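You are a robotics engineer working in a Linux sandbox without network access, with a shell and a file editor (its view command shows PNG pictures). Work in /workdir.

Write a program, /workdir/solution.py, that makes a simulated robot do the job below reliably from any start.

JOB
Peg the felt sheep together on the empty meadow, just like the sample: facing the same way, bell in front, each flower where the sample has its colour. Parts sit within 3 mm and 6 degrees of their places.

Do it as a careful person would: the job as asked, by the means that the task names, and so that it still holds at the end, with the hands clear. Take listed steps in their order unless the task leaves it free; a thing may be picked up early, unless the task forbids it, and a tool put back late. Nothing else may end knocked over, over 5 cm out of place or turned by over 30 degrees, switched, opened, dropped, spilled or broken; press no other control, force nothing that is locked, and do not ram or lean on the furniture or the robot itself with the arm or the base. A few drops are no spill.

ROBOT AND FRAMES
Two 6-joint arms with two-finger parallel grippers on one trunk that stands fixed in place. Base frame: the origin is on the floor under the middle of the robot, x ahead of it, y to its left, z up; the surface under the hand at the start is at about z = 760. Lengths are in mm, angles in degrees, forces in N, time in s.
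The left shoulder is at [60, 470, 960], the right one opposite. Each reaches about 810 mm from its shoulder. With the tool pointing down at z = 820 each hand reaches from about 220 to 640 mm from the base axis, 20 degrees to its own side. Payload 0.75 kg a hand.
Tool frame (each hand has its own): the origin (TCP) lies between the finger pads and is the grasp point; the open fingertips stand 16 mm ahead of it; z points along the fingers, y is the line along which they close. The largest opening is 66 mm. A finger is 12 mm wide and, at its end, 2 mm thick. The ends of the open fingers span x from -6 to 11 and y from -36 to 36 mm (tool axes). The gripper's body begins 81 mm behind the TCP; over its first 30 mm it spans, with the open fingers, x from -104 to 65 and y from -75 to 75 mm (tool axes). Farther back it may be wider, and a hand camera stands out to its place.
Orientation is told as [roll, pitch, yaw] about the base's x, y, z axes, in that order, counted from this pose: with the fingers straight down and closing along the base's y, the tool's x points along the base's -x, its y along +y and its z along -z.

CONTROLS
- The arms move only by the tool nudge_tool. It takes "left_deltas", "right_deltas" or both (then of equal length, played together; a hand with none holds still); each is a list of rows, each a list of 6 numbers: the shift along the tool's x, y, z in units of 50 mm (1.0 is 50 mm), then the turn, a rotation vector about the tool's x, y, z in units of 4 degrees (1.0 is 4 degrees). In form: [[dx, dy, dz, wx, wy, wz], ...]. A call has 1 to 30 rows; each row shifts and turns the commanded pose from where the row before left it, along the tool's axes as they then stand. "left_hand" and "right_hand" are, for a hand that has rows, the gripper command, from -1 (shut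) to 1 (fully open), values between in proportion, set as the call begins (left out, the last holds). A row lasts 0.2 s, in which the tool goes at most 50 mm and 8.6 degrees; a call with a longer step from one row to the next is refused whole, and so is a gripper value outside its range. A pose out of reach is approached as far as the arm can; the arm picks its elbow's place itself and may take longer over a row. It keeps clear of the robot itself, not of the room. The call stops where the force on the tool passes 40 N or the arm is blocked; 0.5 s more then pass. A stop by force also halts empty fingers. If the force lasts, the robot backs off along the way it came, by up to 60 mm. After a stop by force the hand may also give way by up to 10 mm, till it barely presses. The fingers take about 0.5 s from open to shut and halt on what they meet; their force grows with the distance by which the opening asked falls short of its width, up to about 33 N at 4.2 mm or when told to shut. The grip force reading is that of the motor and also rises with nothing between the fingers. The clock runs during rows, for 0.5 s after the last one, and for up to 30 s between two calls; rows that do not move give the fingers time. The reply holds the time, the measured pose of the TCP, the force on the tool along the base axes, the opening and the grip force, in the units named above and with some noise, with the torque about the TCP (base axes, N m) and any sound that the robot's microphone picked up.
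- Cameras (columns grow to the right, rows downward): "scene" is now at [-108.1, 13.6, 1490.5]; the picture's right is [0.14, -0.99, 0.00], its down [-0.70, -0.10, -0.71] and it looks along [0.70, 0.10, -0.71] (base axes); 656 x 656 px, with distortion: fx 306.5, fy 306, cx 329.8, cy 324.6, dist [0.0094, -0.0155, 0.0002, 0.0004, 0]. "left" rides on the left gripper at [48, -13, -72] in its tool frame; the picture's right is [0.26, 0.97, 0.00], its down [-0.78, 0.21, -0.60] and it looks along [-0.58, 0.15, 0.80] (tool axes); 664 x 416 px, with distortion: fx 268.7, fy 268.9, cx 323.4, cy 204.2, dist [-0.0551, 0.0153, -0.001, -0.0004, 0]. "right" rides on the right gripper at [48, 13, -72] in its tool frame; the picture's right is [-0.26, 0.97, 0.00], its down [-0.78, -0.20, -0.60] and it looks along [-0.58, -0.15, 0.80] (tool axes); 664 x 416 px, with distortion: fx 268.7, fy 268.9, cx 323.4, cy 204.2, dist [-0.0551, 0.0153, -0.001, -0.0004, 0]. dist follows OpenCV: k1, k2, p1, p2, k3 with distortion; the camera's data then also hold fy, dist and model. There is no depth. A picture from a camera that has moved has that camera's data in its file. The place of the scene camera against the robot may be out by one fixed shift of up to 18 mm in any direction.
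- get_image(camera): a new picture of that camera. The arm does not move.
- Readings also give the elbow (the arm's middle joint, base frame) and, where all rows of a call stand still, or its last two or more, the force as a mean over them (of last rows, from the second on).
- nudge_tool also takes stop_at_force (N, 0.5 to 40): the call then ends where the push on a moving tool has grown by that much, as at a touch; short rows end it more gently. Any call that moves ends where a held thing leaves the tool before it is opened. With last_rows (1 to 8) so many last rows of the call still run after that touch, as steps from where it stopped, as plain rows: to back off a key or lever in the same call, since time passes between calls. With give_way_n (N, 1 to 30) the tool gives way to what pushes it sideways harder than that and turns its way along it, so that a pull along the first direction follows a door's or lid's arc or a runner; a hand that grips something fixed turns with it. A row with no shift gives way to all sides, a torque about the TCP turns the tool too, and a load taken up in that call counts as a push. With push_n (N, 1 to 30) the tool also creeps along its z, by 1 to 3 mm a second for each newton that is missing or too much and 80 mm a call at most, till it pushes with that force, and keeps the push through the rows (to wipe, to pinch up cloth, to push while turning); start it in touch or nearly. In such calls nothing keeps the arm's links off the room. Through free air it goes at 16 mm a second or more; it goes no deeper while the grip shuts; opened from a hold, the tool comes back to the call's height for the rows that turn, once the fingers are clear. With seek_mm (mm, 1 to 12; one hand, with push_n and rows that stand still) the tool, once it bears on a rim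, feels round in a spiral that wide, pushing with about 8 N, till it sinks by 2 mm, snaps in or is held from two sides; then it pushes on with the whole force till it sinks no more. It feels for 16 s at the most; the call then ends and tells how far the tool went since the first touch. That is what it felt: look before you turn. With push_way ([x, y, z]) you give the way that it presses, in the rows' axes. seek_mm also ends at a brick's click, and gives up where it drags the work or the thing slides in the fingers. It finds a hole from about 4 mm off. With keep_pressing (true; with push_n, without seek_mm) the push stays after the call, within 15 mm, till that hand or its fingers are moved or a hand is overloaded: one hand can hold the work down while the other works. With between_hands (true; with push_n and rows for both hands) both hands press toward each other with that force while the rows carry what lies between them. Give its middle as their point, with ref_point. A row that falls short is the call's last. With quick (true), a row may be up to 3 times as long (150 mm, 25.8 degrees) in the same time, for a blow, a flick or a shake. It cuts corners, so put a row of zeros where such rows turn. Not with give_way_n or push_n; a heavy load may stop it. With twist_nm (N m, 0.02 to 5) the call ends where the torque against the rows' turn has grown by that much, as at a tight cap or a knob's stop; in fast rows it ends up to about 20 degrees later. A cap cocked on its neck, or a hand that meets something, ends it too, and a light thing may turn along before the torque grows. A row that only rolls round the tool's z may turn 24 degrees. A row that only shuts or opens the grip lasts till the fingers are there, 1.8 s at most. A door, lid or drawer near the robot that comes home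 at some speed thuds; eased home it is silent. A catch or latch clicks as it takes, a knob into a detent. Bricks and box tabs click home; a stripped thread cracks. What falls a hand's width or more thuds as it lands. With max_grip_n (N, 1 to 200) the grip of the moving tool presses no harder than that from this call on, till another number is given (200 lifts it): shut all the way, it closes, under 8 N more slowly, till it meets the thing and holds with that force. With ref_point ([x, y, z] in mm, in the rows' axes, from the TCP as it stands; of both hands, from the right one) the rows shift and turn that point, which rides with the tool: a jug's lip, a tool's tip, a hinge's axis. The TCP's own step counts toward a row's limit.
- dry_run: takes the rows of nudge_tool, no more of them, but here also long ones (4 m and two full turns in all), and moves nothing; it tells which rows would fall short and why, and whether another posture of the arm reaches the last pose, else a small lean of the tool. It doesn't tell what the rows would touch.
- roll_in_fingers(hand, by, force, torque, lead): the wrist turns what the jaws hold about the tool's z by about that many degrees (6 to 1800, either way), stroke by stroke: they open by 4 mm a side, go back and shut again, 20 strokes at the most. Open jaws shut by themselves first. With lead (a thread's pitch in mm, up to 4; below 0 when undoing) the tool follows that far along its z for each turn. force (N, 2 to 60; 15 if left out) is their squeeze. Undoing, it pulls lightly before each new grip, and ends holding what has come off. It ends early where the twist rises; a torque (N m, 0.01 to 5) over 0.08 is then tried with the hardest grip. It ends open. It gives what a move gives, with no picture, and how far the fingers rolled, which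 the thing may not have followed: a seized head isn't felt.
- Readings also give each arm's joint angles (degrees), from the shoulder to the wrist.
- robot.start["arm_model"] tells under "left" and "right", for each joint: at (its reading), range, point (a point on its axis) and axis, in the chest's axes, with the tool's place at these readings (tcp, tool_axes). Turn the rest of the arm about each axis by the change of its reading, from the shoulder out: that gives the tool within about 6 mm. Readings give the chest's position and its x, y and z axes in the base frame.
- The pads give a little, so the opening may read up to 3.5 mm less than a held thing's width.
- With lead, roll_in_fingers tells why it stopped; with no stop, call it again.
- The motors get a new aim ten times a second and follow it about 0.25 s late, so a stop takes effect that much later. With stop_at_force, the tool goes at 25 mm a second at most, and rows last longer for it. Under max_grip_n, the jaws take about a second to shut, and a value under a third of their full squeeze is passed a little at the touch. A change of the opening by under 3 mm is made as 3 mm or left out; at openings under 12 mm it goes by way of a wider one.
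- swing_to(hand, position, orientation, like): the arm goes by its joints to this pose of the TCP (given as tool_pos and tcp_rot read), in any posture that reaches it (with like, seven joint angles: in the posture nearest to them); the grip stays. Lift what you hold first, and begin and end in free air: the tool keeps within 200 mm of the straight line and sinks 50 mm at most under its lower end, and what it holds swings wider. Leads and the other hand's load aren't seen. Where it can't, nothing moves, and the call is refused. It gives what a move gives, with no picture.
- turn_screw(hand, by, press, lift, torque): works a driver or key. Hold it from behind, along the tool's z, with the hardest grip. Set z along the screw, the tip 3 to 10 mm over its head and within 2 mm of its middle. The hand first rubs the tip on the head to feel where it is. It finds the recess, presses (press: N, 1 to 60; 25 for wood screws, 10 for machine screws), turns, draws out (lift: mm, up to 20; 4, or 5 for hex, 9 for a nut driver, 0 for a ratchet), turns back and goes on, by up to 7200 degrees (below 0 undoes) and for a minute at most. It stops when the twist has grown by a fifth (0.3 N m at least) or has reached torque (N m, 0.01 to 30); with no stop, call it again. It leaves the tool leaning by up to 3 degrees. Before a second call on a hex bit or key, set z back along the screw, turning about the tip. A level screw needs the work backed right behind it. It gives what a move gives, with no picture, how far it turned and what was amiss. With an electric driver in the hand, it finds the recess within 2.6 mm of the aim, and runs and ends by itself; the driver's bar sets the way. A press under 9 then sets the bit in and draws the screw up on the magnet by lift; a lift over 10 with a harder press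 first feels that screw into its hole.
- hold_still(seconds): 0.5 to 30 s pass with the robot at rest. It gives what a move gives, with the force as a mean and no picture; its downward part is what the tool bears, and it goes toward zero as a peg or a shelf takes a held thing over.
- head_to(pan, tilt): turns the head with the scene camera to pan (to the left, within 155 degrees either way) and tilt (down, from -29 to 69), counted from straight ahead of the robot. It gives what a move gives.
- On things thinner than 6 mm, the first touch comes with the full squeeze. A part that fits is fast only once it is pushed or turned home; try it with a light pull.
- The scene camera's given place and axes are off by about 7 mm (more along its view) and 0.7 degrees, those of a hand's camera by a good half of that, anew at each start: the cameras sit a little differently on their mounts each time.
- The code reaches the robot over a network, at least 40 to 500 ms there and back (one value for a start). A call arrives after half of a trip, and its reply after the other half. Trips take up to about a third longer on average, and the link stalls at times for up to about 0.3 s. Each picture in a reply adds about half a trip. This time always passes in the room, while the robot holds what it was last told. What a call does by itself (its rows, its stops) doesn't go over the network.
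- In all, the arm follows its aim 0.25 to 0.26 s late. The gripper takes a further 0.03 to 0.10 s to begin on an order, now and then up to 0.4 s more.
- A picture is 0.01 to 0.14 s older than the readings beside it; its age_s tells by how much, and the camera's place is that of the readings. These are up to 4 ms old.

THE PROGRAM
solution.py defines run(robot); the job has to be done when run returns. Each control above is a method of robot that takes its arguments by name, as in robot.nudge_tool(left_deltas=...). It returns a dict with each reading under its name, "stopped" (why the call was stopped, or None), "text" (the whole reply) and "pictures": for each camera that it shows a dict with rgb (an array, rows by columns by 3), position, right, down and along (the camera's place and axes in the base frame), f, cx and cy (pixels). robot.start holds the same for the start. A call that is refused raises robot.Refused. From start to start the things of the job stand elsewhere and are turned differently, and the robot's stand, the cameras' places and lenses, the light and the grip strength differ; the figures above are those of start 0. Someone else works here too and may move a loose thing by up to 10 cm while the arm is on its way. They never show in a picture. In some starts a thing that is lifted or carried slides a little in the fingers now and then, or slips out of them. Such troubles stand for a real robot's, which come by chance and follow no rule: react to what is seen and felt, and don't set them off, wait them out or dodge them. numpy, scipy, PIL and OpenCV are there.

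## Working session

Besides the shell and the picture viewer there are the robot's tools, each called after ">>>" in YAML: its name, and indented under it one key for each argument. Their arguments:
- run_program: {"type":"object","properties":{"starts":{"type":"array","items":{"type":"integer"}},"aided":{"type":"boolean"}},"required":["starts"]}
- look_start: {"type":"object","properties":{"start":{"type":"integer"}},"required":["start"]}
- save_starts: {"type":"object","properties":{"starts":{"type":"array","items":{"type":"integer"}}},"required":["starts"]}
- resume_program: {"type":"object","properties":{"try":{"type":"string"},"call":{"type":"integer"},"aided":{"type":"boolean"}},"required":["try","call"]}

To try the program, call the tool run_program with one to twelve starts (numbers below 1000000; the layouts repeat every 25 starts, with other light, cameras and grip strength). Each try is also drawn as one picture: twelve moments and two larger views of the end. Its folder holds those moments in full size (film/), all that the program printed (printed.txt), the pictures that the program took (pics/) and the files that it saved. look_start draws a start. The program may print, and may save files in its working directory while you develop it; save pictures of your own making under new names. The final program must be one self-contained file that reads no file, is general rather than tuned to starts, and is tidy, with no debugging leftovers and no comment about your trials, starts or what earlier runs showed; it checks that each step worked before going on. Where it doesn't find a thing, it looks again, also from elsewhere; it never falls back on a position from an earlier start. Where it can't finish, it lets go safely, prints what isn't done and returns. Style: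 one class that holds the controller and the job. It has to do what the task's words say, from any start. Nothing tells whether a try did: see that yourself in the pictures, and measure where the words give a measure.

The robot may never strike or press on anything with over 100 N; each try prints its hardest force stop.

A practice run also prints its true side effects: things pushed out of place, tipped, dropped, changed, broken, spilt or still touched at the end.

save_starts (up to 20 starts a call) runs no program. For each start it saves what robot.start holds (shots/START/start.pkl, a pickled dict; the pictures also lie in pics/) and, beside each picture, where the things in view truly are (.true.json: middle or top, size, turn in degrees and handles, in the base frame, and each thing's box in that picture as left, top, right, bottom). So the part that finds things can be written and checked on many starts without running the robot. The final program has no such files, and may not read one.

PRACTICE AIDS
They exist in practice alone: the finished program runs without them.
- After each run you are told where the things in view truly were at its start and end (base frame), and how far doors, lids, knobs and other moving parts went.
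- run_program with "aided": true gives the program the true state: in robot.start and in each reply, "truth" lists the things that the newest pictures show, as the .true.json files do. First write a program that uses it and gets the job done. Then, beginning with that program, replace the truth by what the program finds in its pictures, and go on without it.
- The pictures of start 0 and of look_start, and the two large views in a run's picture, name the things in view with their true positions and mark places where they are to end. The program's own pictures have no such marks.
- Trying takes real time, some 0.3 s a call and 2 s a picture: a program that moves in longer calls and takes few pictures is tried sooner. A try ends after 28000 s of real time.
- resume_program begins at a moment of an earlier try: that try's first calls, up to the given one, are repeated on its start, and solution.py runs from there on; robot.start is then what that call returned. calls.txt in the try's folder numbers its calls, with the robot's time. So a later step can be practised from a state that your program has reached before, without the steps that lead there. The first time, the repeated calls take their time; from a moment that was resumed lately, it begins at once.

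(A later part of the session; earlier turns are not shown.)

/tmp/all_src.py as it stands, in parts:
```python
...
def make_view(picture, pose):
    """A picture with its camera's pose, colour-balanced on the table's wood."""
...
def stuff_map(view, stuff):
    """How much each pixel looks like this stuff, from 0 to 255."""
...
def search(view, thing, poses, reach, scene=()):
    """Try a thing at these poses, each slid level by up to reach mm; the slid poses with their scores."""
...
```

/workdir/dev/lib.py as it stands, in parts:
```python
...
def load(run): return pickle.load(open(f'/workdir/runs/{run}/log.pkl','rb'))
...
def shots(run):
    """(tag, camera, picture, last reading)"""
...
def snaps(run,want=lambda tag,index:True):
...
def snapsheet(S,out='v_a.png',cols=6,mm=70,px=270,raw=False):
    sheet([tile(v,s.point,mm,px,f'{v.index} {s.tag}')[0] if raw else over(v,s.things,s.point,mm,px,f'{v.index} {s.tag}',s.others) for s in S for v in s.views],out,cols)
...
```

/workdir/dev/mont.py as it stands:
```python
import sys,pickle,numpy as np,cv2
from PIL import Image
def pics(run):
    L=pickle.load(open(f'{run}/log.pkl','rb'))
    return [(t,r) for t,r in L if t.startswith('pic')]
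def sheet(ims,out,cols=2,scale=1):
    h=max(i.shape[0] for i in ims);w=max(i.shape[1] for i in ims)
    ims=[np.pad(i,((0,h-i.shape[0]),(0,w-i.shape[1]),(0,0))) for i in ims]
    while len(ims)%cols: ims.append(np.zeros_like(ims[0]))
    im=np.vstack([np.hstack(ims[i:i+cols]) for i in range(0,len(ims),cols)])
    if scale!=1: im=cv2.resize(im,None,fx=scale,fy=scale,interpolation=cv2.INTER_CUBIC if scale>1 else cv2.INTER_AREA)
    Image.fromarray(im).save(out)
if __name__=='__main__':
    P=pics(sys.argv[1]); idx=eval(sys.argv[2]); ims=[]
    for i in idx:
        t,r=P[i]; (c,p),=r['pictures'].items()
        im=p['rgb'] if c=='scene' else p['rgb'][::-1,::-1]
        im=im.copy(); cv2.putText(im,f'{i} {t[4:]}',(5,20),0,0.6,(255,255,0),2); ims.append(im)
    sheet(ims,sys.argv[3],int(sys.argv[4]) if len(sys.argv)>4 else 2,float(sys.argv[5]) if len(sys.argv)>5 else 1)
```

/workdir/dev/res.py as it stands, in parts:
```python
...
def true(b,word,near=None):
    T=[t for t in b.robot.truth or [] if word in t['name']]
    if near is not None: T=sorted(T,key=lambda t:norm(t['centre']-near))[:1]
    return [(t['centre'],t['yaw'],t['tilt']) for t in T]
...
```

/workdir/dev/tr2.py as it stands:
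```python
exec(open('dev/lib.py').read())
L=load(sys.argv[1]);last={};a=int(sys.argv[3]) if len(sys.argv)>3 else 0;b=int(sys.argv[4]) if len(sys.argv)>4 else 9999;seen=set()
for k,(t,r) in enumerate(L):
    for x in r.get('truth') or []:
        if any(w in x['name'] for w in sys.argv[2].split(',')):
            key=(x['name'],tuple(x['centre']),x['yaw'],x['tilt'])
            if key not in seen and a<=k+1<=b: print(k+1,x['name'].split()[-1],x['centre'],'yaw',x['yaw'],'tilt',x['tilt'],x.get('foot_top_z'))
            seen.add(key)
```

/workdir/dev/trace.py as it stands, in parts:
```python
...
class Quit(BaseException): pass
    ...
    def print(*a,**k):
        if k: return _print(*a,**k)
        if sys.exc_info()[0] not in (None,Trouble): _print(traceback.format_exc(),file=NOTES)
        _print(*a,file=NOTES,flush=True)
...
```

View /workdir/v_a.png

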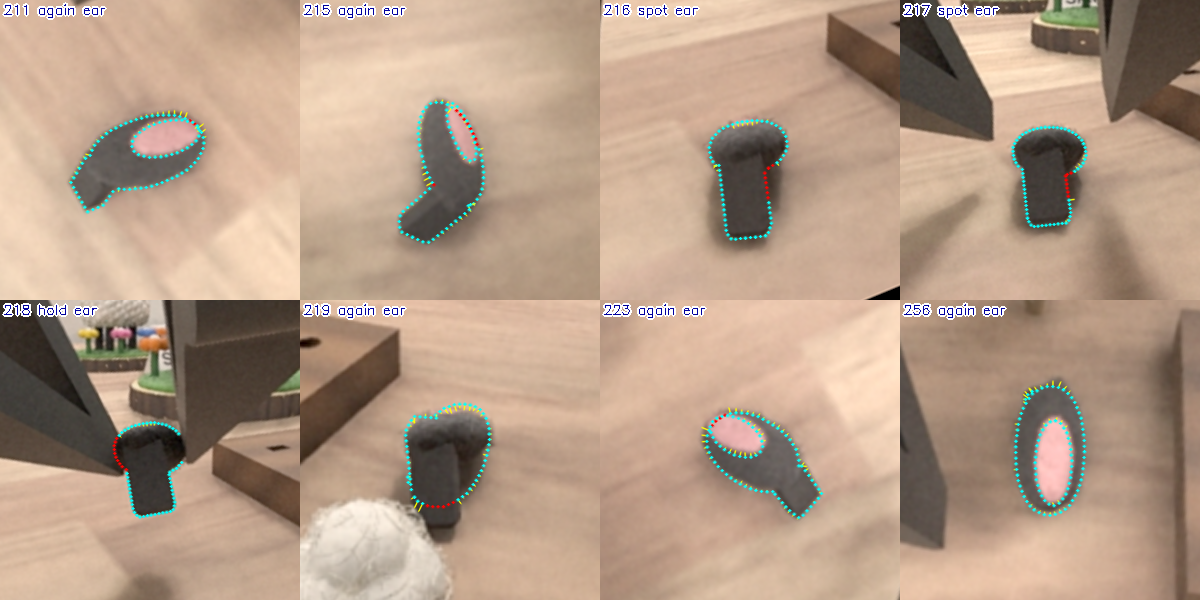

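```bash
cd /workdir && cat > dev/ip.py <<'EOF'
import re,glob,sys
kind=sys.argv[1]
sq=lambda s:re.sub(r'\s+',' ',s).replace('[ ','[')
for f in sorted(sum((glob.glob(f'/workdir/runs/{p}*/notes.txt') for p in sys.argv[2:]),[])):
    T=open(f).read()
    for m in re.finditer(r'c(\d+)\] SEAT '+kind+r' (\d+)(.*?)(?=\[t\d+ c\d+\] (?:SEAT|LETGO)|\Z)',T,re.S):
        if 'PRESS' not in m[3] or 'onward' in m[3] and re.search(r'onward .*True\)',m[3]): continue
        out='';pressed=False
        for l in m[3].split('\n'):
            if 'pick' in l: out+=l.split('pick')[1].split('w ')[0].replace(kind,'').replace('lean ','')
            if 'PRESS' in l: a=re.findall(r'\[.*?\]',l);out+=f' P{a[0].split()[-1][:-1]}>{a[1].split()[-1][:-1]}';pressed=True
            elif 'meas' in l and pressed:
                r=re.search(r'rel \[(.*?)\]',l)[1].split();h=re.search(r'hand \[(.*?)\]',l);out+=f'({r[0]} {r[1]} {r[2]} h{float(h[1].split()[4]):.0f})';pressed=False
            elif 'SINK' in l: out+=' T' if 'True' in l else ' F |'
            elif 'TROUBLE' in l: out+=' !'+l[12:40]
        print(f.split('start')[1].split('/')[0],'c'+m[1],'s'+m[2],sq(out))
EOF
python3 dev/ip.py ear 027; echo; python3 dev/ip.py tuft 027
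```

```text
27 c551 s12  left 60/31 P5.>-8.8(-0.2 -2.6 -7. h7) T
27 c627 s13  left 50/53 P5.>-5.6(-0.2 -2.5 -3.6 h-8) P>-8.3(-0.1 -2.7 -7.6 h-13) T
30 c521 s12  left 20/49 P5.>-8.6(2.2 -4. -5.3 h-21) F | !ear part sits badly in the f
30 c588 s12  right 10/40 P5.>-7.7(-0. 1.4 -0.9 h29) F | !ear part sits badly in the f
30 c656 s12  right 15/47 P5.>-7.8(-0.5 -0. -7.2 h-2) T
30 c689 s13  left 35/12 P5.>-6.7(0.6 3.2 -7.3 h3) T
31 c590 s12  left 60/32 P5.>-6.9(0.8 -1. -6.5 h0) P>-8.9(0.3 0.2 -8.4 h3) T
31 c697 s13  left 50/53 P5.>-2.5(-1.1 -1.8 -1.7 h-4) F | P>(-0.7 -1.8 -7.1 h-7) T
34 c558 s12  left 55/26 P5.>-3.3(1.2 2.2 -2.5 h6) P>-6.4(1.8 2.5 -3. h20) F | !left arm was stopped: out of
34 c641 s12  left 50/24 P5.>-3.8(1.2 0.3 -3.4 h4) P>-9.2(-0.7 0.3 -8.1 h7) T
36 c609 s12  right 60/36 P5.>-6.8(0.3 -1.3 -6. h4) P>-8.6(-0.3 -1.1 -8.3 h8) T
40 c569 s12  right 35/13 P5.>-8.2(0.8 -1.2 -3.1 h20) F | P>-8.8(0.4 0.7 -8.9 h-3) T
40 c618 s13  right 15/47 P5.>-6.9(0.3 -2.1 -2.5 h-18) F | P>-2.1(0.2 -0.6 0.6 h-10) F | P>(0.9 -0.7 -7.4 h-7) T
43 c650 s12  left 65/7 P5.>(-0.7 0.6 -7.6 h1) T
44 c596 s12  left 50/24 P5.>-3.5(1. -2.5 -2.7 h6) P>-9.9(-0.2 -0.1 -5.6 h21) F | !ear part sits badly in the f
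44 c722 s12  left 50/18 P5.>(-0.6 -0.1 -3.6 h-3) P>-8.8(-0.2 0. -8.3 h-6) T
44 c822 s13  left 40/45 P5.>-6.1(0.1 -1.3 -5.5 h-3) P>-8.3(-0.3 -2.7 -7.5 h-8) T
45 c625 s12  right 14/40 P5.>-3.7(0.7 -0.8 -2.1 h-5) F | P>-5.9(2.5 -0.5 -2.2 h-11) F | P>-8.8(0.1 -1.5 -6.3 h-6) P>(0.8 -1.1 -7.2 h-12) T
46 c579 s12  right 30/28 P5.>-3.9(0.6 1. -3.5 h-0) P>-7.8(0.4 0.1 -7.5 h1) T
48 c745 s12  left 50/23 P5.>-9.9(-0. -3.5 -7.9 h10) T
48 c953 s13  left 35/37 P5.>-5.2(-0.4 -1.4 -3.8 h-4) P>-7.9(-0.1 -0.6 -6.8 h-7) T

27 c399 s9  right 35/35 P5.>-7.4(0.5 -0. -7.3 h-1) P10.4>-10.8(0.1 0.6 -9.8 h-0) T
27 c666 s14  left 55/54 P5.>-6.1(-2.6 7. -8.2 h-0) F | P>-6.3(-0.6 -0.4 -5.4 h-8) P8.8>-6.3(-0.9 -0. -5.5 h-9) P10.8>-6.7(-1. 0.2 -5.7 h-8) P12.8>-5.9(-0.8 -0.3 -5.9 h-9) F | P>-6.9(3. -5.1 -7.9 h-0) F | P6.>(-0.5 1.1 -11.9 h0) T
30 c406 s9  right 15/14 P5.>-8.1(-1. 0.9 -8.1 h-1) P11.5>-11.6(-0.4 0.3 -11.6 h-0) T
30 c726 s14  left 25/24 P5.>(-1. -0.5 -6.7 h0) P>-12.1(-0.2 -0.2 -12. h-0) T
31 c424 s9  left 50/50 P5.>-5.4(-0.1 0.3 -5.3 h-3) P10.1>(0.5 -0.5 -9.6 h1) T
31 c742 s14  left 55/55 P5.>-2.2(0.1 0. -1.7 h-3) F | P>-9.2(3.1 -4.4 -9.8 h0) F | P>-8.8(-1.5 0.4 -9.7 h-1) T
34 c423 s9  right 30/30 P5.>-6.7(2.1 0.8 -4.9 h3) P11.5>-9.8(0.4 -0.7 -9.1 h-0) T
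36 c411 s9  right 50/49 P5.>-9.8(1.5 7.9 -12.2 h-1) F | P>-10.2(-1. 2.2 -9.2 h-1) T
37 c429 s9  right 60/30 P5.>(-0.9 -0.1 -6.6 h-1) P10.4>-9.9(-0.3 -0.8 -9.1 h-0) T
40 c431 s9  right 5/4 P5.>-6.1(0.9 0.7 -5.5 h-0) P11.5>-10.5(0.6 -0.1 -11.4 h-0) T
40 c670 s14  right 35/36 P5.>-7.3(0.1 -1.3 -7.3 h-1) T
43 c405 s9  right 25/25 P5.>-1.1(-1.3 0.4 -0.4 h-1) F | P>-1.9(-0.8 -0.2 -1.6 h5) F | P>-1.8(0.2 0.1 -1.6 h3) F | P6.>-0.8(-2.4 0.3 0.1 h-0) F | P6.>-10.4(-0.2 1. -9.8 h-0) T
44 c456 s9  right 20/20 P5.>-7.3(2.8 0.9 -6.6 h7) P11.5>-9.7(-0.9 -0.3 -9.9 h-0) T
44 c860 s14  left 45/44 P5.>-6.8(-0.5 -0.1 -7.2 h1) T
45 c414 s9  right 30/30 P5.>-7.5(-6.3 0.9 -6.4 h17) F | P>-8.5(-0.8 0.4 -8.2 h1) P11.5>-12.7(0.3 -0.8 -12.2 h1) T
46 c410 s9  right 15/14 P5.>-7.2(-0.5 0.7 -6.8 h-3) P11.5>-10.7(0.6 -0.6 -11.7 h0) T
48 c464 s9  left 35/32 P5.>-7.3(5.1 -6.7 -1. h12) F | P>-3.4(-1.4 3.1 -2. h1) F | P>-3.3(3.8 -10.4 0.9 h38) F | !tuft part sits badly in the 
48 c591 s9  left 45/22 P5.>-6.4(-0.3 -2.3 -7.3 h2) P11.5>-10.8(-0. -0.9 -9.4 h1) T
```

```bash
cd /workdir && cat > dev/v3.py <<'EOF'
exec(open('dev/lib.py').read())
S=[]
for a in sys.argv[2:]:
    run,lo,hi=a.split(':');L=load(run);n=lambda k:sum(t.startswith('pic') for t,_ in L[:int(k)])
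    lo,hi=n(lo),n(hi)
    S+=snaps(run,lambda t,i:lo<=i<hi and t.startswith(('meas','left')))
for s in S: s.views=s.views[:2]
print([(s.tag,s.views[0].index) for s in S])
snapsheet(S,'v_a.png',cols=4,mm=int(sys.argv[1]),px=330)
EOF
grep -A16 "c666\] SEAT" runs/027_start27/notes.txt | cut -c1-200 | tail -8; grep -A15 "c411\] SEAT" runs/027_start36/notes.txt | cut -c1-200 | tail -7;  python3 dev/tr2.py 027_start36 tuft,body 430 448 | cut -c1-70
```

```text
[t1484 c689]   meas w 0.80 m 0.83 n 133 seat [-0.5  0.1  0.  -0.7 -0.3 -0.4] hand [ 0.2 -0.1 -0.5  0.9 -0.3  0.9] rel [ -1.6  -0.7   4.4   1.    1.1 179.2] apart 62
   edge [-0.1  0.2 -1.7] dz 0.0 F [3.0, -3.3, 1.2]
   PRESS tuft [1. 5.] [-0.9  0.4 -6.1] F [-2.0, 2.4, -0.7] sag [-0.2 -1.2 -1.3  0.5  0.1 -0.4]
[t1490 c693]   meas w 0.77 m 0.74 n 59 seat [-1.4  0.9  0.6 -0.3 -0.1  0.7] hand [-2.9  1.1  6.5  0.  -0.1 -0.4] rel [ -2.6   7.   -8.2  -0.6   2.1 178.7]
   SINK [ 1.   5.  10.2] [ 6.8 -3.7 -8. ] False
[t1508 c702]   meas w 0.76 m 0.81 n 130 seat [ 1.5  0.1 -0.6  0.   0.5  2.5] hand [ 1.7 -0.7 -4.2  1.4 12.6 -0.5] rel [  3.2  -9.3   7.7  -5.9  17.5 175.4] apart 71
   edge [ 0.1 -0.2  3.9] dz 0.0 F [-0.8, -1.1, -0.4]
   PRESS tuft [2.2 5. ] [ 3.4  2.4 -6.3] F [2.8, -2.6, -0.5] sag [-0.2 -1.1 -1.1  0.6 -0.1 -0.6]
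[t1041 c438]   meas w 0.84 m 0.81 n 153 seat [-0.1 -0.2 -0.1  0.1 -0.2 -0.3] hand [ 0.1 -0.  -0.2 -0.  -0.6  0.1] rel [-0.   0.2  8.2  0.4 -0.1 15.4] apart 72
   edge [-0.1 -0.4 -3.9] dz 0.0 F [2.8, 3.1, 0.3]
   PRESS tuft [1. 5.] [ 0.5  0.7 -9.8] F [5.2, 4.0, 0.6] sag [-0.2 -0.6 -1.7 -0.   0.2  0.3]
[t1047 c442]   meas w 0.82 m 0.84 n 43 seat [-0.3  0.6  0.8  0.1  0.3 -0.8] hand [-3.2 -1.4  6.4 -0.3 -1.1  0.6] rel [  1.5   7.9 -12.2   1.5   0.3  15.8]
   SINK [ 1.   5.  11.5] [  6.8   4.3 -12.2] False
[t1068 c451]   meas w 0.85 m 0.88 n 150 seat [-1.2 -1.  -0.6  0.  -0.3  0. ] hand [ 3.3  1.5 -6.8  0.4  0.8 -0.8] rel [-2.1 -7.   3.5 -1.4 -0.2 15.5] apart 73
   edge [-0.8 -0.3 -2.2] dz 0.0 F [-3.6, -3.2, -0.2]
431 tuft [633.0, 9.0, 876.0] yaw -158.0 tilt 2 [861.0, 891.0]
432 tuft [635.0, 14.0, 879.0] yaw -154.0 tilt 1 [864.0, 893.0]
433 tuft [635.0, 15.0, 876.0] yaw -154.0 tilt 1 [861.0, 891.0]
439 tuft [635.0, 15.0, 866.0] yaw -154.0 tilt 1 [851.0, 881.0]
440 body [612.0, 39.0, 846.0] yaw -46.0 tilt 0 [810.0, 882.0]
440 tuft [635.0, 15.0, 858.0] yaw -154.0 tilt 1 [843.0, 872.0]
443 body [612.0, 38.0, 846.0] yaw -46.0 tilt 0 [810.0, 882.0]
443 tuft [635.0, 15.0, 871.0] yaw -154.0 tilt 1 [856.0, 885.0]
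444 tuft [628.0, 11.0, 871.0] yaw -155.0 tilt 2 [856.0, 886.0]
445 tuft [630.0, 12.0, 882.0] yaw -155.0 tilt 2 [867.0, 897.0]
446 body [611.0, 38.0, 846.0] yaw -47.0 tilt 0 [810.0, 882.0]
446 tuft [627.0, 12.0, 869.0] yaw -155.0 tilt 3 [854.0, 885.0]
447 tuft [627.0, 12.0, 870.0] yaw -155.0 tilt 3 [854.0, 885.0]
448 tuft [628.0, 12.0, 871.0] yaw -155.0 tilt 2 [856.0, 886.0]
```

```bash
cd /workdir && cat > dev/fin.py <<'EOF'
import sys,glob,pickle,numpy as np
NOM=dict(body=(8,14,846),collar=(-21.4,14,861),head=(-29,14,883))
for f in sorted(sum((glob.glob(f'/workdir/runs/{p}*/log.pkl') for p in sys.argv[1:]),[])):
    L=pickle.load(open(f,'rb'))
    T=[r['truth'] for t,r in L if r.get('truth')]
    last={}
    for tr in T[-40:]:
        for n in set(t['name'] for t in tr):
            g=[t for t in tr if t['name']==n]
            if len(g)>=len(last.get(n,[])): last[n]=g
    m=last['green meadow base'][0];c=np.array(m['centre']);a=np.radians(m['yaw']);R=np.array([[np.cos(a),np.sin(a),0],[-np.sin(a),np.cos(a),0],[0,0,1]])
    out=[]
    for n,g in sorted(last.items()):
        for w in ('body','collar','head','ear','tuft'):
            if w in n and 'sample' not in n:
                for t in g:
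                    p=R@(np.array(t['centre'])-c*[1,1,0])
                    if np.hypot(*p[:2])<60 and p[2]>830: out.append(f"{w[0]}({p[0]:.0f},{p[1]:.0f},{p[2]%100:.0f}|"+(f"{(t['yaw']-m['yaw']+90)%180-90:.0f}," if w!='tuft' else '')+f"{t['tilt']})")
    out.append('legs '+''.join(str(t['tilt']) for n,g in last.items() if 'leg' in n for t in g))
    out.append('fl '+''.join(str(t['tilt']) for n,g in last.items() if 'flower' in n for t in g))
    print(f.split('/')[-2][:3],f.split('start')[1].split('/')[0],' '.join(out))
EOF
python3 dev/fin.py 026 027; python3 - <<'EOF'
import json
for t in json.load(open('/workdir/shots/0/pics/000_scene.true.json'))['things']: print({k:v for k,v in t.items() if k not in('box',)})
EOF
```

```text
026 11 h(-32,13,83|0,0) t(40,13,56|0) c(-25,13,61|-1,0) b(7,14,46|0,0) legs 0111 fl 0000
026 12 h(-31,16,83|-3,0) t(41,12,56|0) c(-24,16,61|-3,0) b(8,14,46|-3,0) legs 0000 fl 0000
026 15 h(-31,14,83|-1,0) t(41,13,56|0) c(-24,13,61|-1,0) b(7,13,46|-1,0) legs 0001 fl 0000
026 18 t(41,13,56|0) b(8,13,46|0,0) legs 0010 fl 0000
026 19 e(-19,36,95|4,8) h(-31,14,83|2,0) t(40,14,56|1) c(-24,14,61|1,0) b(8,14,46|0,0) legs 1011 fl 0500
026 2 h(-30,14,83|-1,0) t(42,12,56|0) c(-24,14,61|-1,0) b(8,13,46|-1,0) legs 1101 fl 0000
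026 20 t(41,13,56|0) b(7,14,46|-1,0) legs 0110 fl 0000
026 21 t(41,14,56|0) b(7,14,46|1,0) legs 1000 fl 0400
026 23 t(42,15,56|0) b(8,14,46|1,0) legs 1000 fl 0000
026 5 e(-20,37,95|6,8) e(-15,-8,95|4,9) h(-31,13,83|4,0) t(-33,13,1|0) t(40,14,56|0) c(-24,14,61|0,0) b(7,15,46|1,0) legs 0101 fl 0000
026 6 e(-17,36,95|0,8) h(-30,14,83|0,0) t(41,14,56|0) c(-25,14,61|-2,0) b(8,14,46|0,0) legs 1111 fl 0000
026 9 t(41,16,56|0) b(8,15,46|1,0) legs 0000 fl 0050
027 27 e(-18,-6,95|-2,9) e(-16,38,95|0,8) h(-30,16,83|-2,0) t(42,14,56|0) t(-32,16,1|0) c(-24,15,61|0,0) b(8,15,46|-1,0) legs 0011 fl 0000
027 30 e(-16,-6,95|-1,8) e(-17,39,95|2,8) h(-29,16,83|0,0) t(-31,16,1|0) t(41,14,56|0) c(-23,16,61|0,0) b(9,15,46|-2,0) legs 1000 fl 0000
027 31 e(-15,36,95|-2,8) e(-19,-8,95|-5,8) h(-30,15,83|-4,0) t(-32,16,1|0) t(41,13,56|0) c(-23,15,61|-4,0) b(8,14,46|-1,0) legs 0001 fl 0000
027 34 e(-22,30,95|12,8) h(-30,6,83|10,0) t(40,17,57|0) c(-24,7,62|13,0) b(8,12,46|10,0) legs 7336 fl 0000
027 36 e(-16,37,95|1,8) h(-30,15,83|-1,0) t(41,13,56|0) c(-24,14,61|-3,0) b(8,13,46|-2,0) legs 1001 fl 0400
027 37 h(-31,14,83|-1,0) t(40,14,56|0) c(-24,14,61|1,0) b(8,14,46|0,0) legs 0100 fl 0000
027 40 e(-16,37,95|0,8) e(-17,-8,95|-1,8) h(-30,15,83|0,0) t(42,13,56|0) t(-31,15,1|0) c(-23,14,61|-1,0) b(9,14,46|0,0) legs 1001 fl 0000
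027 43 e(-19,-8,95|-2,8) h(-32,14,83|0,0) t(40,13,56|0) c(-25,15,61|-1,0) b(7,14,46|-1,0) legs 0000 fl 0000
027 44 e(-18,37,95|4,8) e(-17,-7,95|1,8) h(-31,14,83|2,0) t(-32,14,1|0) t(41,15,56|0) c(-25,14,61|-1,0) b(8,15,46|0,0) legs 0000 fl 0000
027 45 e(-16,36,95|-3,9) h(-31,15,83|-3,0) t(40,13,56|0) c(-24,14,61|0,0) b(8,14,46|-1,0) legs 0100 fl 0000
027 46 e(-18,36,95|3,8) h(-31,13,83|1,0) t(41,14,56|0) c(-24,13,61|3,0) b(8,14,46|1,0) legs 1110 fl 0040
027 48 e(-17,-9,95|-1,8) e(-18,35,95|2,8) h(-30,13,83|0,0) t(42,14,56|0) c(-24,14,61|0,0) b(8,13,46|0,0) legs 0100 fl 0000
{'name': 'green meadow base', 'centre': [534.0, -56.0, 770.0], 'size': [150.0, 114.0, 20.0], 'yaw': 136.0, 'tilt': 0, 'foot_top_z': [760.0, 780.0]}
{'name': 'black sheep leg', 'centre': [460.0, 104.0, 792.0], 'size': [11.0, 11.0, 56.0], 'yaw': -135.0, 'tilt': 0, 'foot_top_z': [764.0, 820.0]}
{'name': 'black sheep leg', 'centre': [489.0, 76.0, 792.0], 'size': [11.0, 11.0, 56.0], 'yaw': -135.0, 'tilt': 0, 'foot_top_z': [764.0, 820.0]}
{'name': 'black sheep leg', 'centre': [433.0, 77.0, 792.0], 'size': [11.0, 11.0, 56.0], 'yaw': -135.0, 'tilt': 0, 'foot_top_z': [764.0, 820.0]}
{'name': 'black sheep leg', 'centre': [462.0, 49.0, 792.0], 'size': [11.0, 11.0, 56.0], 'yaw': -135.0, 'tilt': 0, 'foot_top_z': [764.0, 820.0]}
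{'name': 'yellow felt flower', 'centre': [347.0, -9.0, 785.0], 'size': [23.0, 23.0, 43.0], 'yaw': -135.0, 'tilt': 0, 'foot_top_z': [764.0, 807.0]}
{'name': 'pink felt flower', 'centre': [377.0, 21.0, 785.0], 'size': [23.0, 23.0, 43.0], 'yaw': -135.0, 'tilt': 0, 'foot_top_z': [764.0, 807.0]}
{'name': 'blue felt flower', 'centre': [375.0, -37.0, 785.0], 'size': [23.0, 23.0, 43.0], 'yaw': -135.0, 'tilt': 0, 'foot_top_z': [764.0, 807.0]}
{'name': 'orange felt flower', 'centre': [405.0, -8.0, 785.0], 'size': [23.0, 23.0, 43.0], 'yaw': -135.0, 'tilt': 0, 'foot_top_z': [764.0, 807.0]}
{'name': 'woolly sheep body', 'centre': [606.0, 47.0, 796.0], 'size': [90.0, 56.0, 72.0], 'yaw': 158.0, 'tilt': 0, 'foot_top_z': [760.0, 832.0]}
{'name': 'red bell collar', 'centre': [313.0, -58.0, 764.0], 'size': [38.0, 30.0, 9.0], 'yaw': 144.0, 'tilt': 0, 'foot_top_z': [760.0, 769.0]}
{'name': 'black sheep head', 'centre': [416.0, -115.0, 777.0], 'size': [57.0, 36.0, 34.0], 'yaw': 145.0, 'tilt': 0, 'foot_top_z': [760.0, 794.0]}
{'name': 'black sheep ear', 'centre': [525.0, 167.0, 764.0], 'size': [16.0, 30.0, 20.0], 'yaw': -151.0, 'tilt': 31, 'foot_top_z': [746.0, 781.0]}
{'name': 'black sheep ear', 'centre': [590.0, 193.0, 764.0], 'size': [16.0, 30.0, 20.0], 'yaw': -115.0, 'tilt': 31, 'foot_top_z': [746.0, 781.0]}
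{'name': 'cream wool tuft', 'centre': [563.0, 128.0, 774.0], 'size': [20.0, 20.0, 29.0], 'yaw': 61.0, 'tilt': 0, 'foot_top_z': [760.0, 789.0]}
{'name': 'cream wool tuft', 'centre': [498.0, -168.0, 774.0], 'size': [20.0, 20.0, 29.0], 'yaw': -28.0, 'tilt': 0, 'foot_top_z': [760.0, 789.0]}
```

```bash
cd /workdir && grep -l "push_n" runs/*/solution.py dev/*.py 2>/dev/null | head; ls runs | wc -l; ls runs | head -40 | tr '\n' ' '; python3 - <<'EOF'
import pickle,glob,collections,re
C=collections.Counter()
for f in sorted(glob.glob('/workdir/runs/027*/log.pkl')):
    L=pickle.load(open(f,'rb'))
    mx=0
    for t,r in L:
        for l in r.get('text','').split('\n'):
            if not l.startswith(('left_','right_','chest','head','t:')): C[re.sub(r'[-\d.]+','#',l)[:110]]+=1
for k,v in C.most_common(14): print(v,k)
EOF
```

```text
runs/017_start0/solution.py
runs/017_start11/solution.py
runs/017_start2/solution.py
runs/017_start4/solution.py
runs/017_start5/solution.py
runs/017_start6/solution.py
dev/e10.py
89
002_start1 004_start5 005_start4 005_start5 006_start5 007_start5 008_start5 009_start5 010_start5 011_start5 012_start20 013_start0 013_start1 013_start10 013_start11 013_start2 013_start3 013_start4 013_start5 013_start6 013_start7 013_start8 013_start9 014_start0 014_start2 014_start5 014_start6 015_start0 015_start2 015_start5 015_start6 016_start2 016_start5 017_start0 017_start11 017_start2 017_start4 017_start5 017_start6 018_start0 3570 right joints allow a turn about the tool's z of: [#, #]
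3352 taken
2506 left joints allow a turn about the tool's z of: [#, #]
1 left hand out of reach, approached as far as the arm can: row # (row #: the arm can't take that pose from this
1 stopped in row # (left hand): the held thing left the tool; the commanded pose is now the measured one
```

```bash
cd /workdir && cat dev/e10.py | head -40; grep -n "push_n" runs/017_start0/solution.py; cat dev/logger.py; grep -n "SEAT\|END" runs/027_start44/notes.txt | tail -4; tail -5 runs/027_start44/calls.txt; grep -n "SEAT\|END" runs/027_start40/notes.txt | tail -4
```

```text
import time,traceback
NOTES=open('notes.txt','w')
def say(*a): print(*a,file=NOTES,flush=True)
def lean(P): return angle_between(P[:3,2],np.array(DOWN))
def hook(name,after=None,before=None):
    old=getattr(SheepBuilder,name)
    def new(b,*a,**k):
        if before: before(b,*a)
        r=old(b,*a,**k)
        if after: after(b,r,*a)
        return r
    setattr(SheepBuilder,name,new)
def _look(b,v,hand): v.index=sum(t.startswith('pic') for t,_ in b.robot.log)-1;b.lastview=v
hook('look',_look)
def T_(b): return f"[t{b.robot.last['t']:.0f} c{len(b.robot.log)}]"
def keep(b):
    r=b.robot;b.robot=None;lv=b.__dict__.pop('lastview',None);s=dumps(b);b.robot=r;b.lastview=lv
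    r.states.append((len(r.log),s))
def _adv(b,seat): keep(b);b.robot.save();say(T_(b),'SEAT',seat.kind,b.seats.index(seat),'try',seat.tries)
hook('advance',before=_adv)
hook('pick',before=lambda b,w:say(T_(b),' pick',w.part.kind,w.hand,f'lean {lean(w.pose):.0f}/{lean(w.part.pose@w.pose):.0f} w {w.width:.1f} cost {w.cost:.1f}','rest' if w.rest else '',w.part.pose[:3,3].round()),after=lambda b,r,w:r or say('  moved'))
_rec=recognise
def recognise(views,shape,poses,scene,*a,**k):
    r=_rec(views,shape,poses,scene,*a,**k);recognise.last=r;return r
_spot=SheepBuilder.spot
def spot(b,views,part,*a):
    p=part.pose
    try: _spot(b,views,part,*a)
    finally:
        f=recognise.last;say(f'  spot r {f.rating:.2f} m {f.match:.2f} n {f.count}',difference(f.pose,p).round(1));snap(b.robot,'spot '+part.kind,views,[f],b.scene_round(p[:3,3],part),(p@part.pivot)[:3,3])
SheepBuilder.spot=spot
def _grip(b,r,hand,opening):
    if opening==0: say(T_(b),'  grip',b.arms[hand].opening,b.robot.last[hand+'_grip_force'],'F',b.robot.last[hand+'_force'],'q',b.arms[hand].joints.round())
    elif abs(b.arms[hand].opening-min(opening,66))>2: say('  open',opening,b.arms[hand].opening)
hook('grip',_grip)
def _hold0(b,hand): b.h0=b.arms[hand].holds.in_hand
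def _hold(b,r,hand):
    p=b.arms[hand].holds;say('  hold',untwist(inv(p.pivot)@inv(b.h0)@p.in_hand@p.pivot).round(1),b.arms[hand].opening);snap(b.robot,'hold '+p.kind,[b.lastview],[p],[],(p.pose@p.pivot)[:3,3])
hook('check_hold',_hold,_hold0)
hook('held_way',lambda b,w,*a:say(f'  onward {w.cost:.1f}',getattr(w,'rest',None) and (w.rest.pose[:3,3].round(),bool(w.rest.seat))))
1981:    def seek(): builtin(push_n=3,seek_mm=3)


import pickle
np.set_printoptions(precision=2,suppress=True,linewidth=180)
def plain(t): return dict(pose=t.pose.copy(),floor=t.floor,shape=t.shape,kind=getattr(t,'kind',''))
def snap(R,tag,views,things,others,point): R.extra.append((tag,[dict(pose=v.pose.copy(),fingers=[plain(f) for f in v.fingers],index=v.index) for v in views],[plain(t) for t in things],[plain(t) for t in others],np.array(point)))
class Logged:
    def __init__(s,robot): s.r=robot; s.start=robot.start; s.Refused=robot.Refused; s.log=[]; s.tag=''; s.last=robot.start; s.extra=[]; s.states=[]; s.truth=robot.start.get('truth')
    def __getattr__(s,name):
        def call(**kw):
            r=getattr(s.r,name)(**kw)
            if r.get('truth'): s.truth=r['truth']
            if name=='get_image': s.log.append(('pic '+s.tag,dict(r,pictures={h:{k:v for k,v in p.items() if k!='rgb'} for h,p in r['pictures'].items()})))
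            else:
                s.last=r; s.log.append((name,dict(r,args=kw)))
                if r.get('stopped'): print('   STOPPED',len(s.log),r['stopped'])
            return r
        return call
    def save(s): pickle.dump(s.log,open('log.pkl','wb')); pickle.dump(s.extra,open('extra.pkl','wb')); pickle.dump(s.states,open('states.pkl','wb'))
CAL5={'left':([-0.52,0,0.31,2.16,0.58,0.39],[-10.99,0.04,4.29,0.34,0.32,-0.08],[48.5,-13,-72.2,-31.2,-24,72.4]),
      'right':([-1.81,-0.08,0.4,3.2,2.85,0.94],[-3.38,5.59,-8.75,-0.09,-0.24,0.1],[48.5,12.8,-72.8,-25.7,-33.4,100.8])}
def cal5(b):
    for h,(q,m,n) in CAL5.items(): b.arms[h].offsets=np.array(q); b.arms[h].mount=shift(*m[:3])@twist(n)@twist([0,0,0]+m[3:])
import io
class Pick(pickle.Pickler):
    def persistent_id(s,o): return o.__name__ if o is Thing or o is SheepBuilder else None
class Unpick(pickle.Unpickler):
    def persistent_load(s,name): return globals()[name]
def dumps(o): f=io.BytesIO();Pick(f).dump(o);return f.getvalue()
def loads(s): return Unpick(io.BytesIO(s)).load()
351:[t1844 c785] SEAT ear 13 try 2
370:[t1958 c822] SEAT ear 13 try 3
388:[t2037 c860] SEAT tuft 14 try 1
408:END 2197.8 3669.023780822754
915 2180.7 s nudge_tool
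916 2181.5 s nudge_tool
917 2181.6 s get_image
918 2195.7 s nudge_tool
919 2197.8 s nudge_tool
257:[t1320 c569] SEAT ear 12 try 1
278:[t1439 c618] SEAT ear 13 try 1
304:[t1548 c670] SEAT tuft 14 try 1
324:END 1716.5 2820.086180448532
```

```bash
cd /workdir && python3 - <<'EOF'
import pickle,numpy as np
L=pickle.load(open('/workdir/runs/027_start34/log.pkl','rb'))
for k in range(598,604):
    t,r=L[k]
    if t=='nudge_tool': print(k,r['left_joint angles'],[l for l in r['text'].split('\n') if 'reach' in l],np.round(np.array(r['args'].get('left_deltas',[]))*[50,50,50,4,4,4],1).tolist() if 'reach' in r['text'] else '')
EOF
sed -n 1,12p runs/027_start48/notes.txt | cut -c1-260;  grep -n "STOCK\|TROUBLE\|INSPECT" runs/027_start48/notes.txt | cut -c1-200; python3 dev/tr2.py 027_start48 tuft 0 2000 | awk '$5+0<800' | cut -c1-60 | head -20
```

```text
599 [41.5, 51.0, 0.0, 61.0, 172.2, 2.6, -172.3] [] 
600 [41.4, 51.1, 0.0, 60.5, 169.6, 2.2, -169.6] [] 
601 [41.8, 51.1, 0.0, 60.6, 171.0, 3.0, -171.0] [] 
602 [41.8, 51.1, 0.0, 60.6, 170.7, 3.0, -170.7] ["left hand out of reach, approached as far as the arm can: row 1 (row 1: the arm can't take that pose from this posture; short by 6.0 mm and 3.0 degrees)"] [[5.0, -4.8, 1.6, 3.4, 0.5, -1.9], [5.2, -4.5, 1.9, 3.4, 0.5, -1.9], [0.0, 0.0, -0.0, -0.0, -0.0, 0.0], [0.0, 0.0, -0.0, -0.0, 0.0, -0.0], [0.0, 0.0, -0.0, -0.0, -0.0, -0.0], [-10.3, -0.7, -2.9, 0.1, -0.9, 0.1]]
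603 [41.8, 49.7, 0.0, 60.7, 162.9, 3.0, -162.7] [] 
[t182 c50]  INSPECT body 0.46 False [ 545. -216.  761.]
  again body r 0.36 upset False tilt 0 [-1.9  0.1 -0.  -0.5 -0.1 -3.9] true [([545.0, -220.0, 796.0], -154.0, 0)]
[t196 c52]  INSPECT head 0.51 False [ 323. -100.  760.]
  again head r 0.59 upset False tilt 1 [-0.   0.3 -0.1  0.6 -0.1  0.4] true [([324.0, -101.0, 777.0], -93.0, 0)]
[t204 c54]  INSPECT ear 0.51 False [640.  89. 763.]
  again ear r 0.54 upset False tilt 32 [-2.  -0.6  0.3  1.4  1.5  0.1] true [([634.0, 71.0, 764.0], 151.0, 31), ([576.0, 86.0, 764.0], 149.0, 31)]
[t223 c59]  INSPECT ear 0.46 False [582. 104. 763.]
  again ear r 0.53 upset False tilt 32 [-2.2 -0.3  0.2  1.4  1.7 -0.3] true [([634.0, 71.0, 764.0], 151.0, 31), ([576.0, 86.0, 764.0], 149.0, 31)]
[t229 c61]  INSPECT tuft 0.35 True [630. 194. 764.]
  again tuft r 0.35 upset True tilt 70 [ -4.3 -18.9  -1.3  -0.4   4.3 -39.4] true [([601.0, 180.0, 774.0], -119.0, 0), ([397.0, -117.0, 774.0], 84.0, 0)]
[t236 c63] STOCK ............... [('leg', np.float64(0.44)), ('tuft', np.float64(0.43)), ('body', np.float64(0.36)), ('tuft', np.float64(0.35))] missing []
[t236 c63] SEAT yellow 0 try 1
1:[t182 c50]  INSPECT body 0.46 False [ 545. -216.  761.]
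3:[t196 c52]  INSPECT head 0.51 False [ 323. -100.  760.]
5:[t204 c54]  INSPECT ear 0.51 False [640.  89. 763.]
7:[t223 c59]  INSPECT ear 0.46 False [582. 104. 763.]
9:[t229 c61]  INSPECT tuft 0.35 True [630. 194. 764.]
11:[t236 c63] STOCK ............... [('leg', np.float64(0.44)), ('tuft', np.float64(0.43)), ('body', np.float64(0.36)), ('tuft', np.float64(0.35))] missing []
224:TROUBLE the tuft part sits badly in the fingers @ advance put_down insert tool seating
231:[t1496 c580]  INSPECT ear 0.48 False [581. 105. 763.]
233:[t1524 c585]  INSPECT tuft 0.44 True [568. 166. 762.]
235:[t1528 c587]  INSPECT tuft 0.34 False [ 396. -115.  760.]
236:TROUBLE the tuft part is not where it should be @ review take_stock inspect find_again
237:[t1545 c591] STOCK #########...... [] missing ['tuft']
340:TROUBLE the fingers missed the ear part @ _run_code <module> advance pick take
343:[t2424 c890] STOCK #############.. [] missing ['tuft']
394:TROUBLE no tuft part is in reach @ _run_module_as_main _run_code <module> advance
397:[t3046 c1085] STOCK ##############. [] missing ['tuft']
1 tuft [601.0, 180.0, 774.0] yaw -119.0 tilt 0 [760.0, 789.0
1 tuft [397.0, -117.0, 774.0] yaw 84.0 tilt 0 [760.0, 789.0]
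472 tuft [601.0, 179.0, 775.0] yaw -119.0 tilt 0 [760.0, 790
473 tuft [601.0, 179.0, 790.0] yaw -119.0 tilt 0 [775.0, 804
534 tuft [563.0, 153.0, 794.0] yaw 156.0 tilt 68 [777.0, 812
535 tuft [564.0, 153.0, 794.0] yaw 156.0 tilt 68 [777.0, 811
536 tuft [560.0, 152.0, 775.0] yaw 156.0 tilt 68 [758.0, 792
537 tuft [563.0, 150.0, 773.0] yaw 157.0 tilt 68 [756.0, 790
538 tuft [564.0, 150.0, 768.0] yaw 157.0 tilt 67 [751.0, 785
539 tuft [564.0, 150.0, 768.0] yaw 156.0 tilt 67 [751.0, 785
603 tuft [565.0, 149.0, 768.0] yaw 154.0 tilt 67 [751.0, 785
604 tuft [565.0, 149.0, 780.0] yaw 154.0 tilt 67 [763.0, 796
605 tuft [564.0, 150.0, 793.0] yaw 154.0 tilt 67 [776.0, 809
606 tuft [565.0, 150.0, 793.0] yaw 154.0 tilt 67 [776.0, 809
```

```bash
cd /workdir && python3 - <<'EOF'
exec(open('dev/lib.py').read())
L=load('027_start34')
for k in range(584,600):
    if L[k][0]=='nudge_tool' and 'left_deltas' in L[k][1]['args']: print(k,L[k][1]['left_joint angles'])
run='027_start48';L=load(run);S=shots(run);n=lambda k:sum(t.startswith('pic') for t,_ in L[:k])
ims=[]
for i in (2,n(50),n(61)+0,n(588)):
    t,h,p,r=S[i];v=make_view(p,np.eye(4))
    ims+= [np.clip(v.rgb,0,255).astype(np.uint8),np.repeat(stuff_map(v,'wool')[...,None],3,2)]
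    print(i,h,np.median(p['rgb'].reshape(-1,3),0))
sheet(ims,'v_a.png',2)
EOF
```

```text
585 [41.0, 56.9, 0.0, 39.3, 6.9, 30.5, -12.6]
586 [40.9, 57.8, 0.0, 39.1, 7.3, 29.5, -12.6]
589 [40.9, 58.0, 0.0, 38.9, 6.5, 30.2, -12.6]
592 [40.9, 58.0, 0.0, 37.9, 6.2, 31.3, -12.4]
593 [39.0, 51.2, 0.0, 61.8, 114.6, 10.5, -117.2]
594 [39.0, 51.3, 0.0, 61.8, 115.3, 11.1, -118.1]
599 [41.5, 51.0, 0.0, 61.0, 172.2, 2.6, -172.3]
2 left [149. 140. 119.]
19 right [110. 123. 118.]
23 left [141. 131. 116.]
210 right [111. 113. 105.]
```

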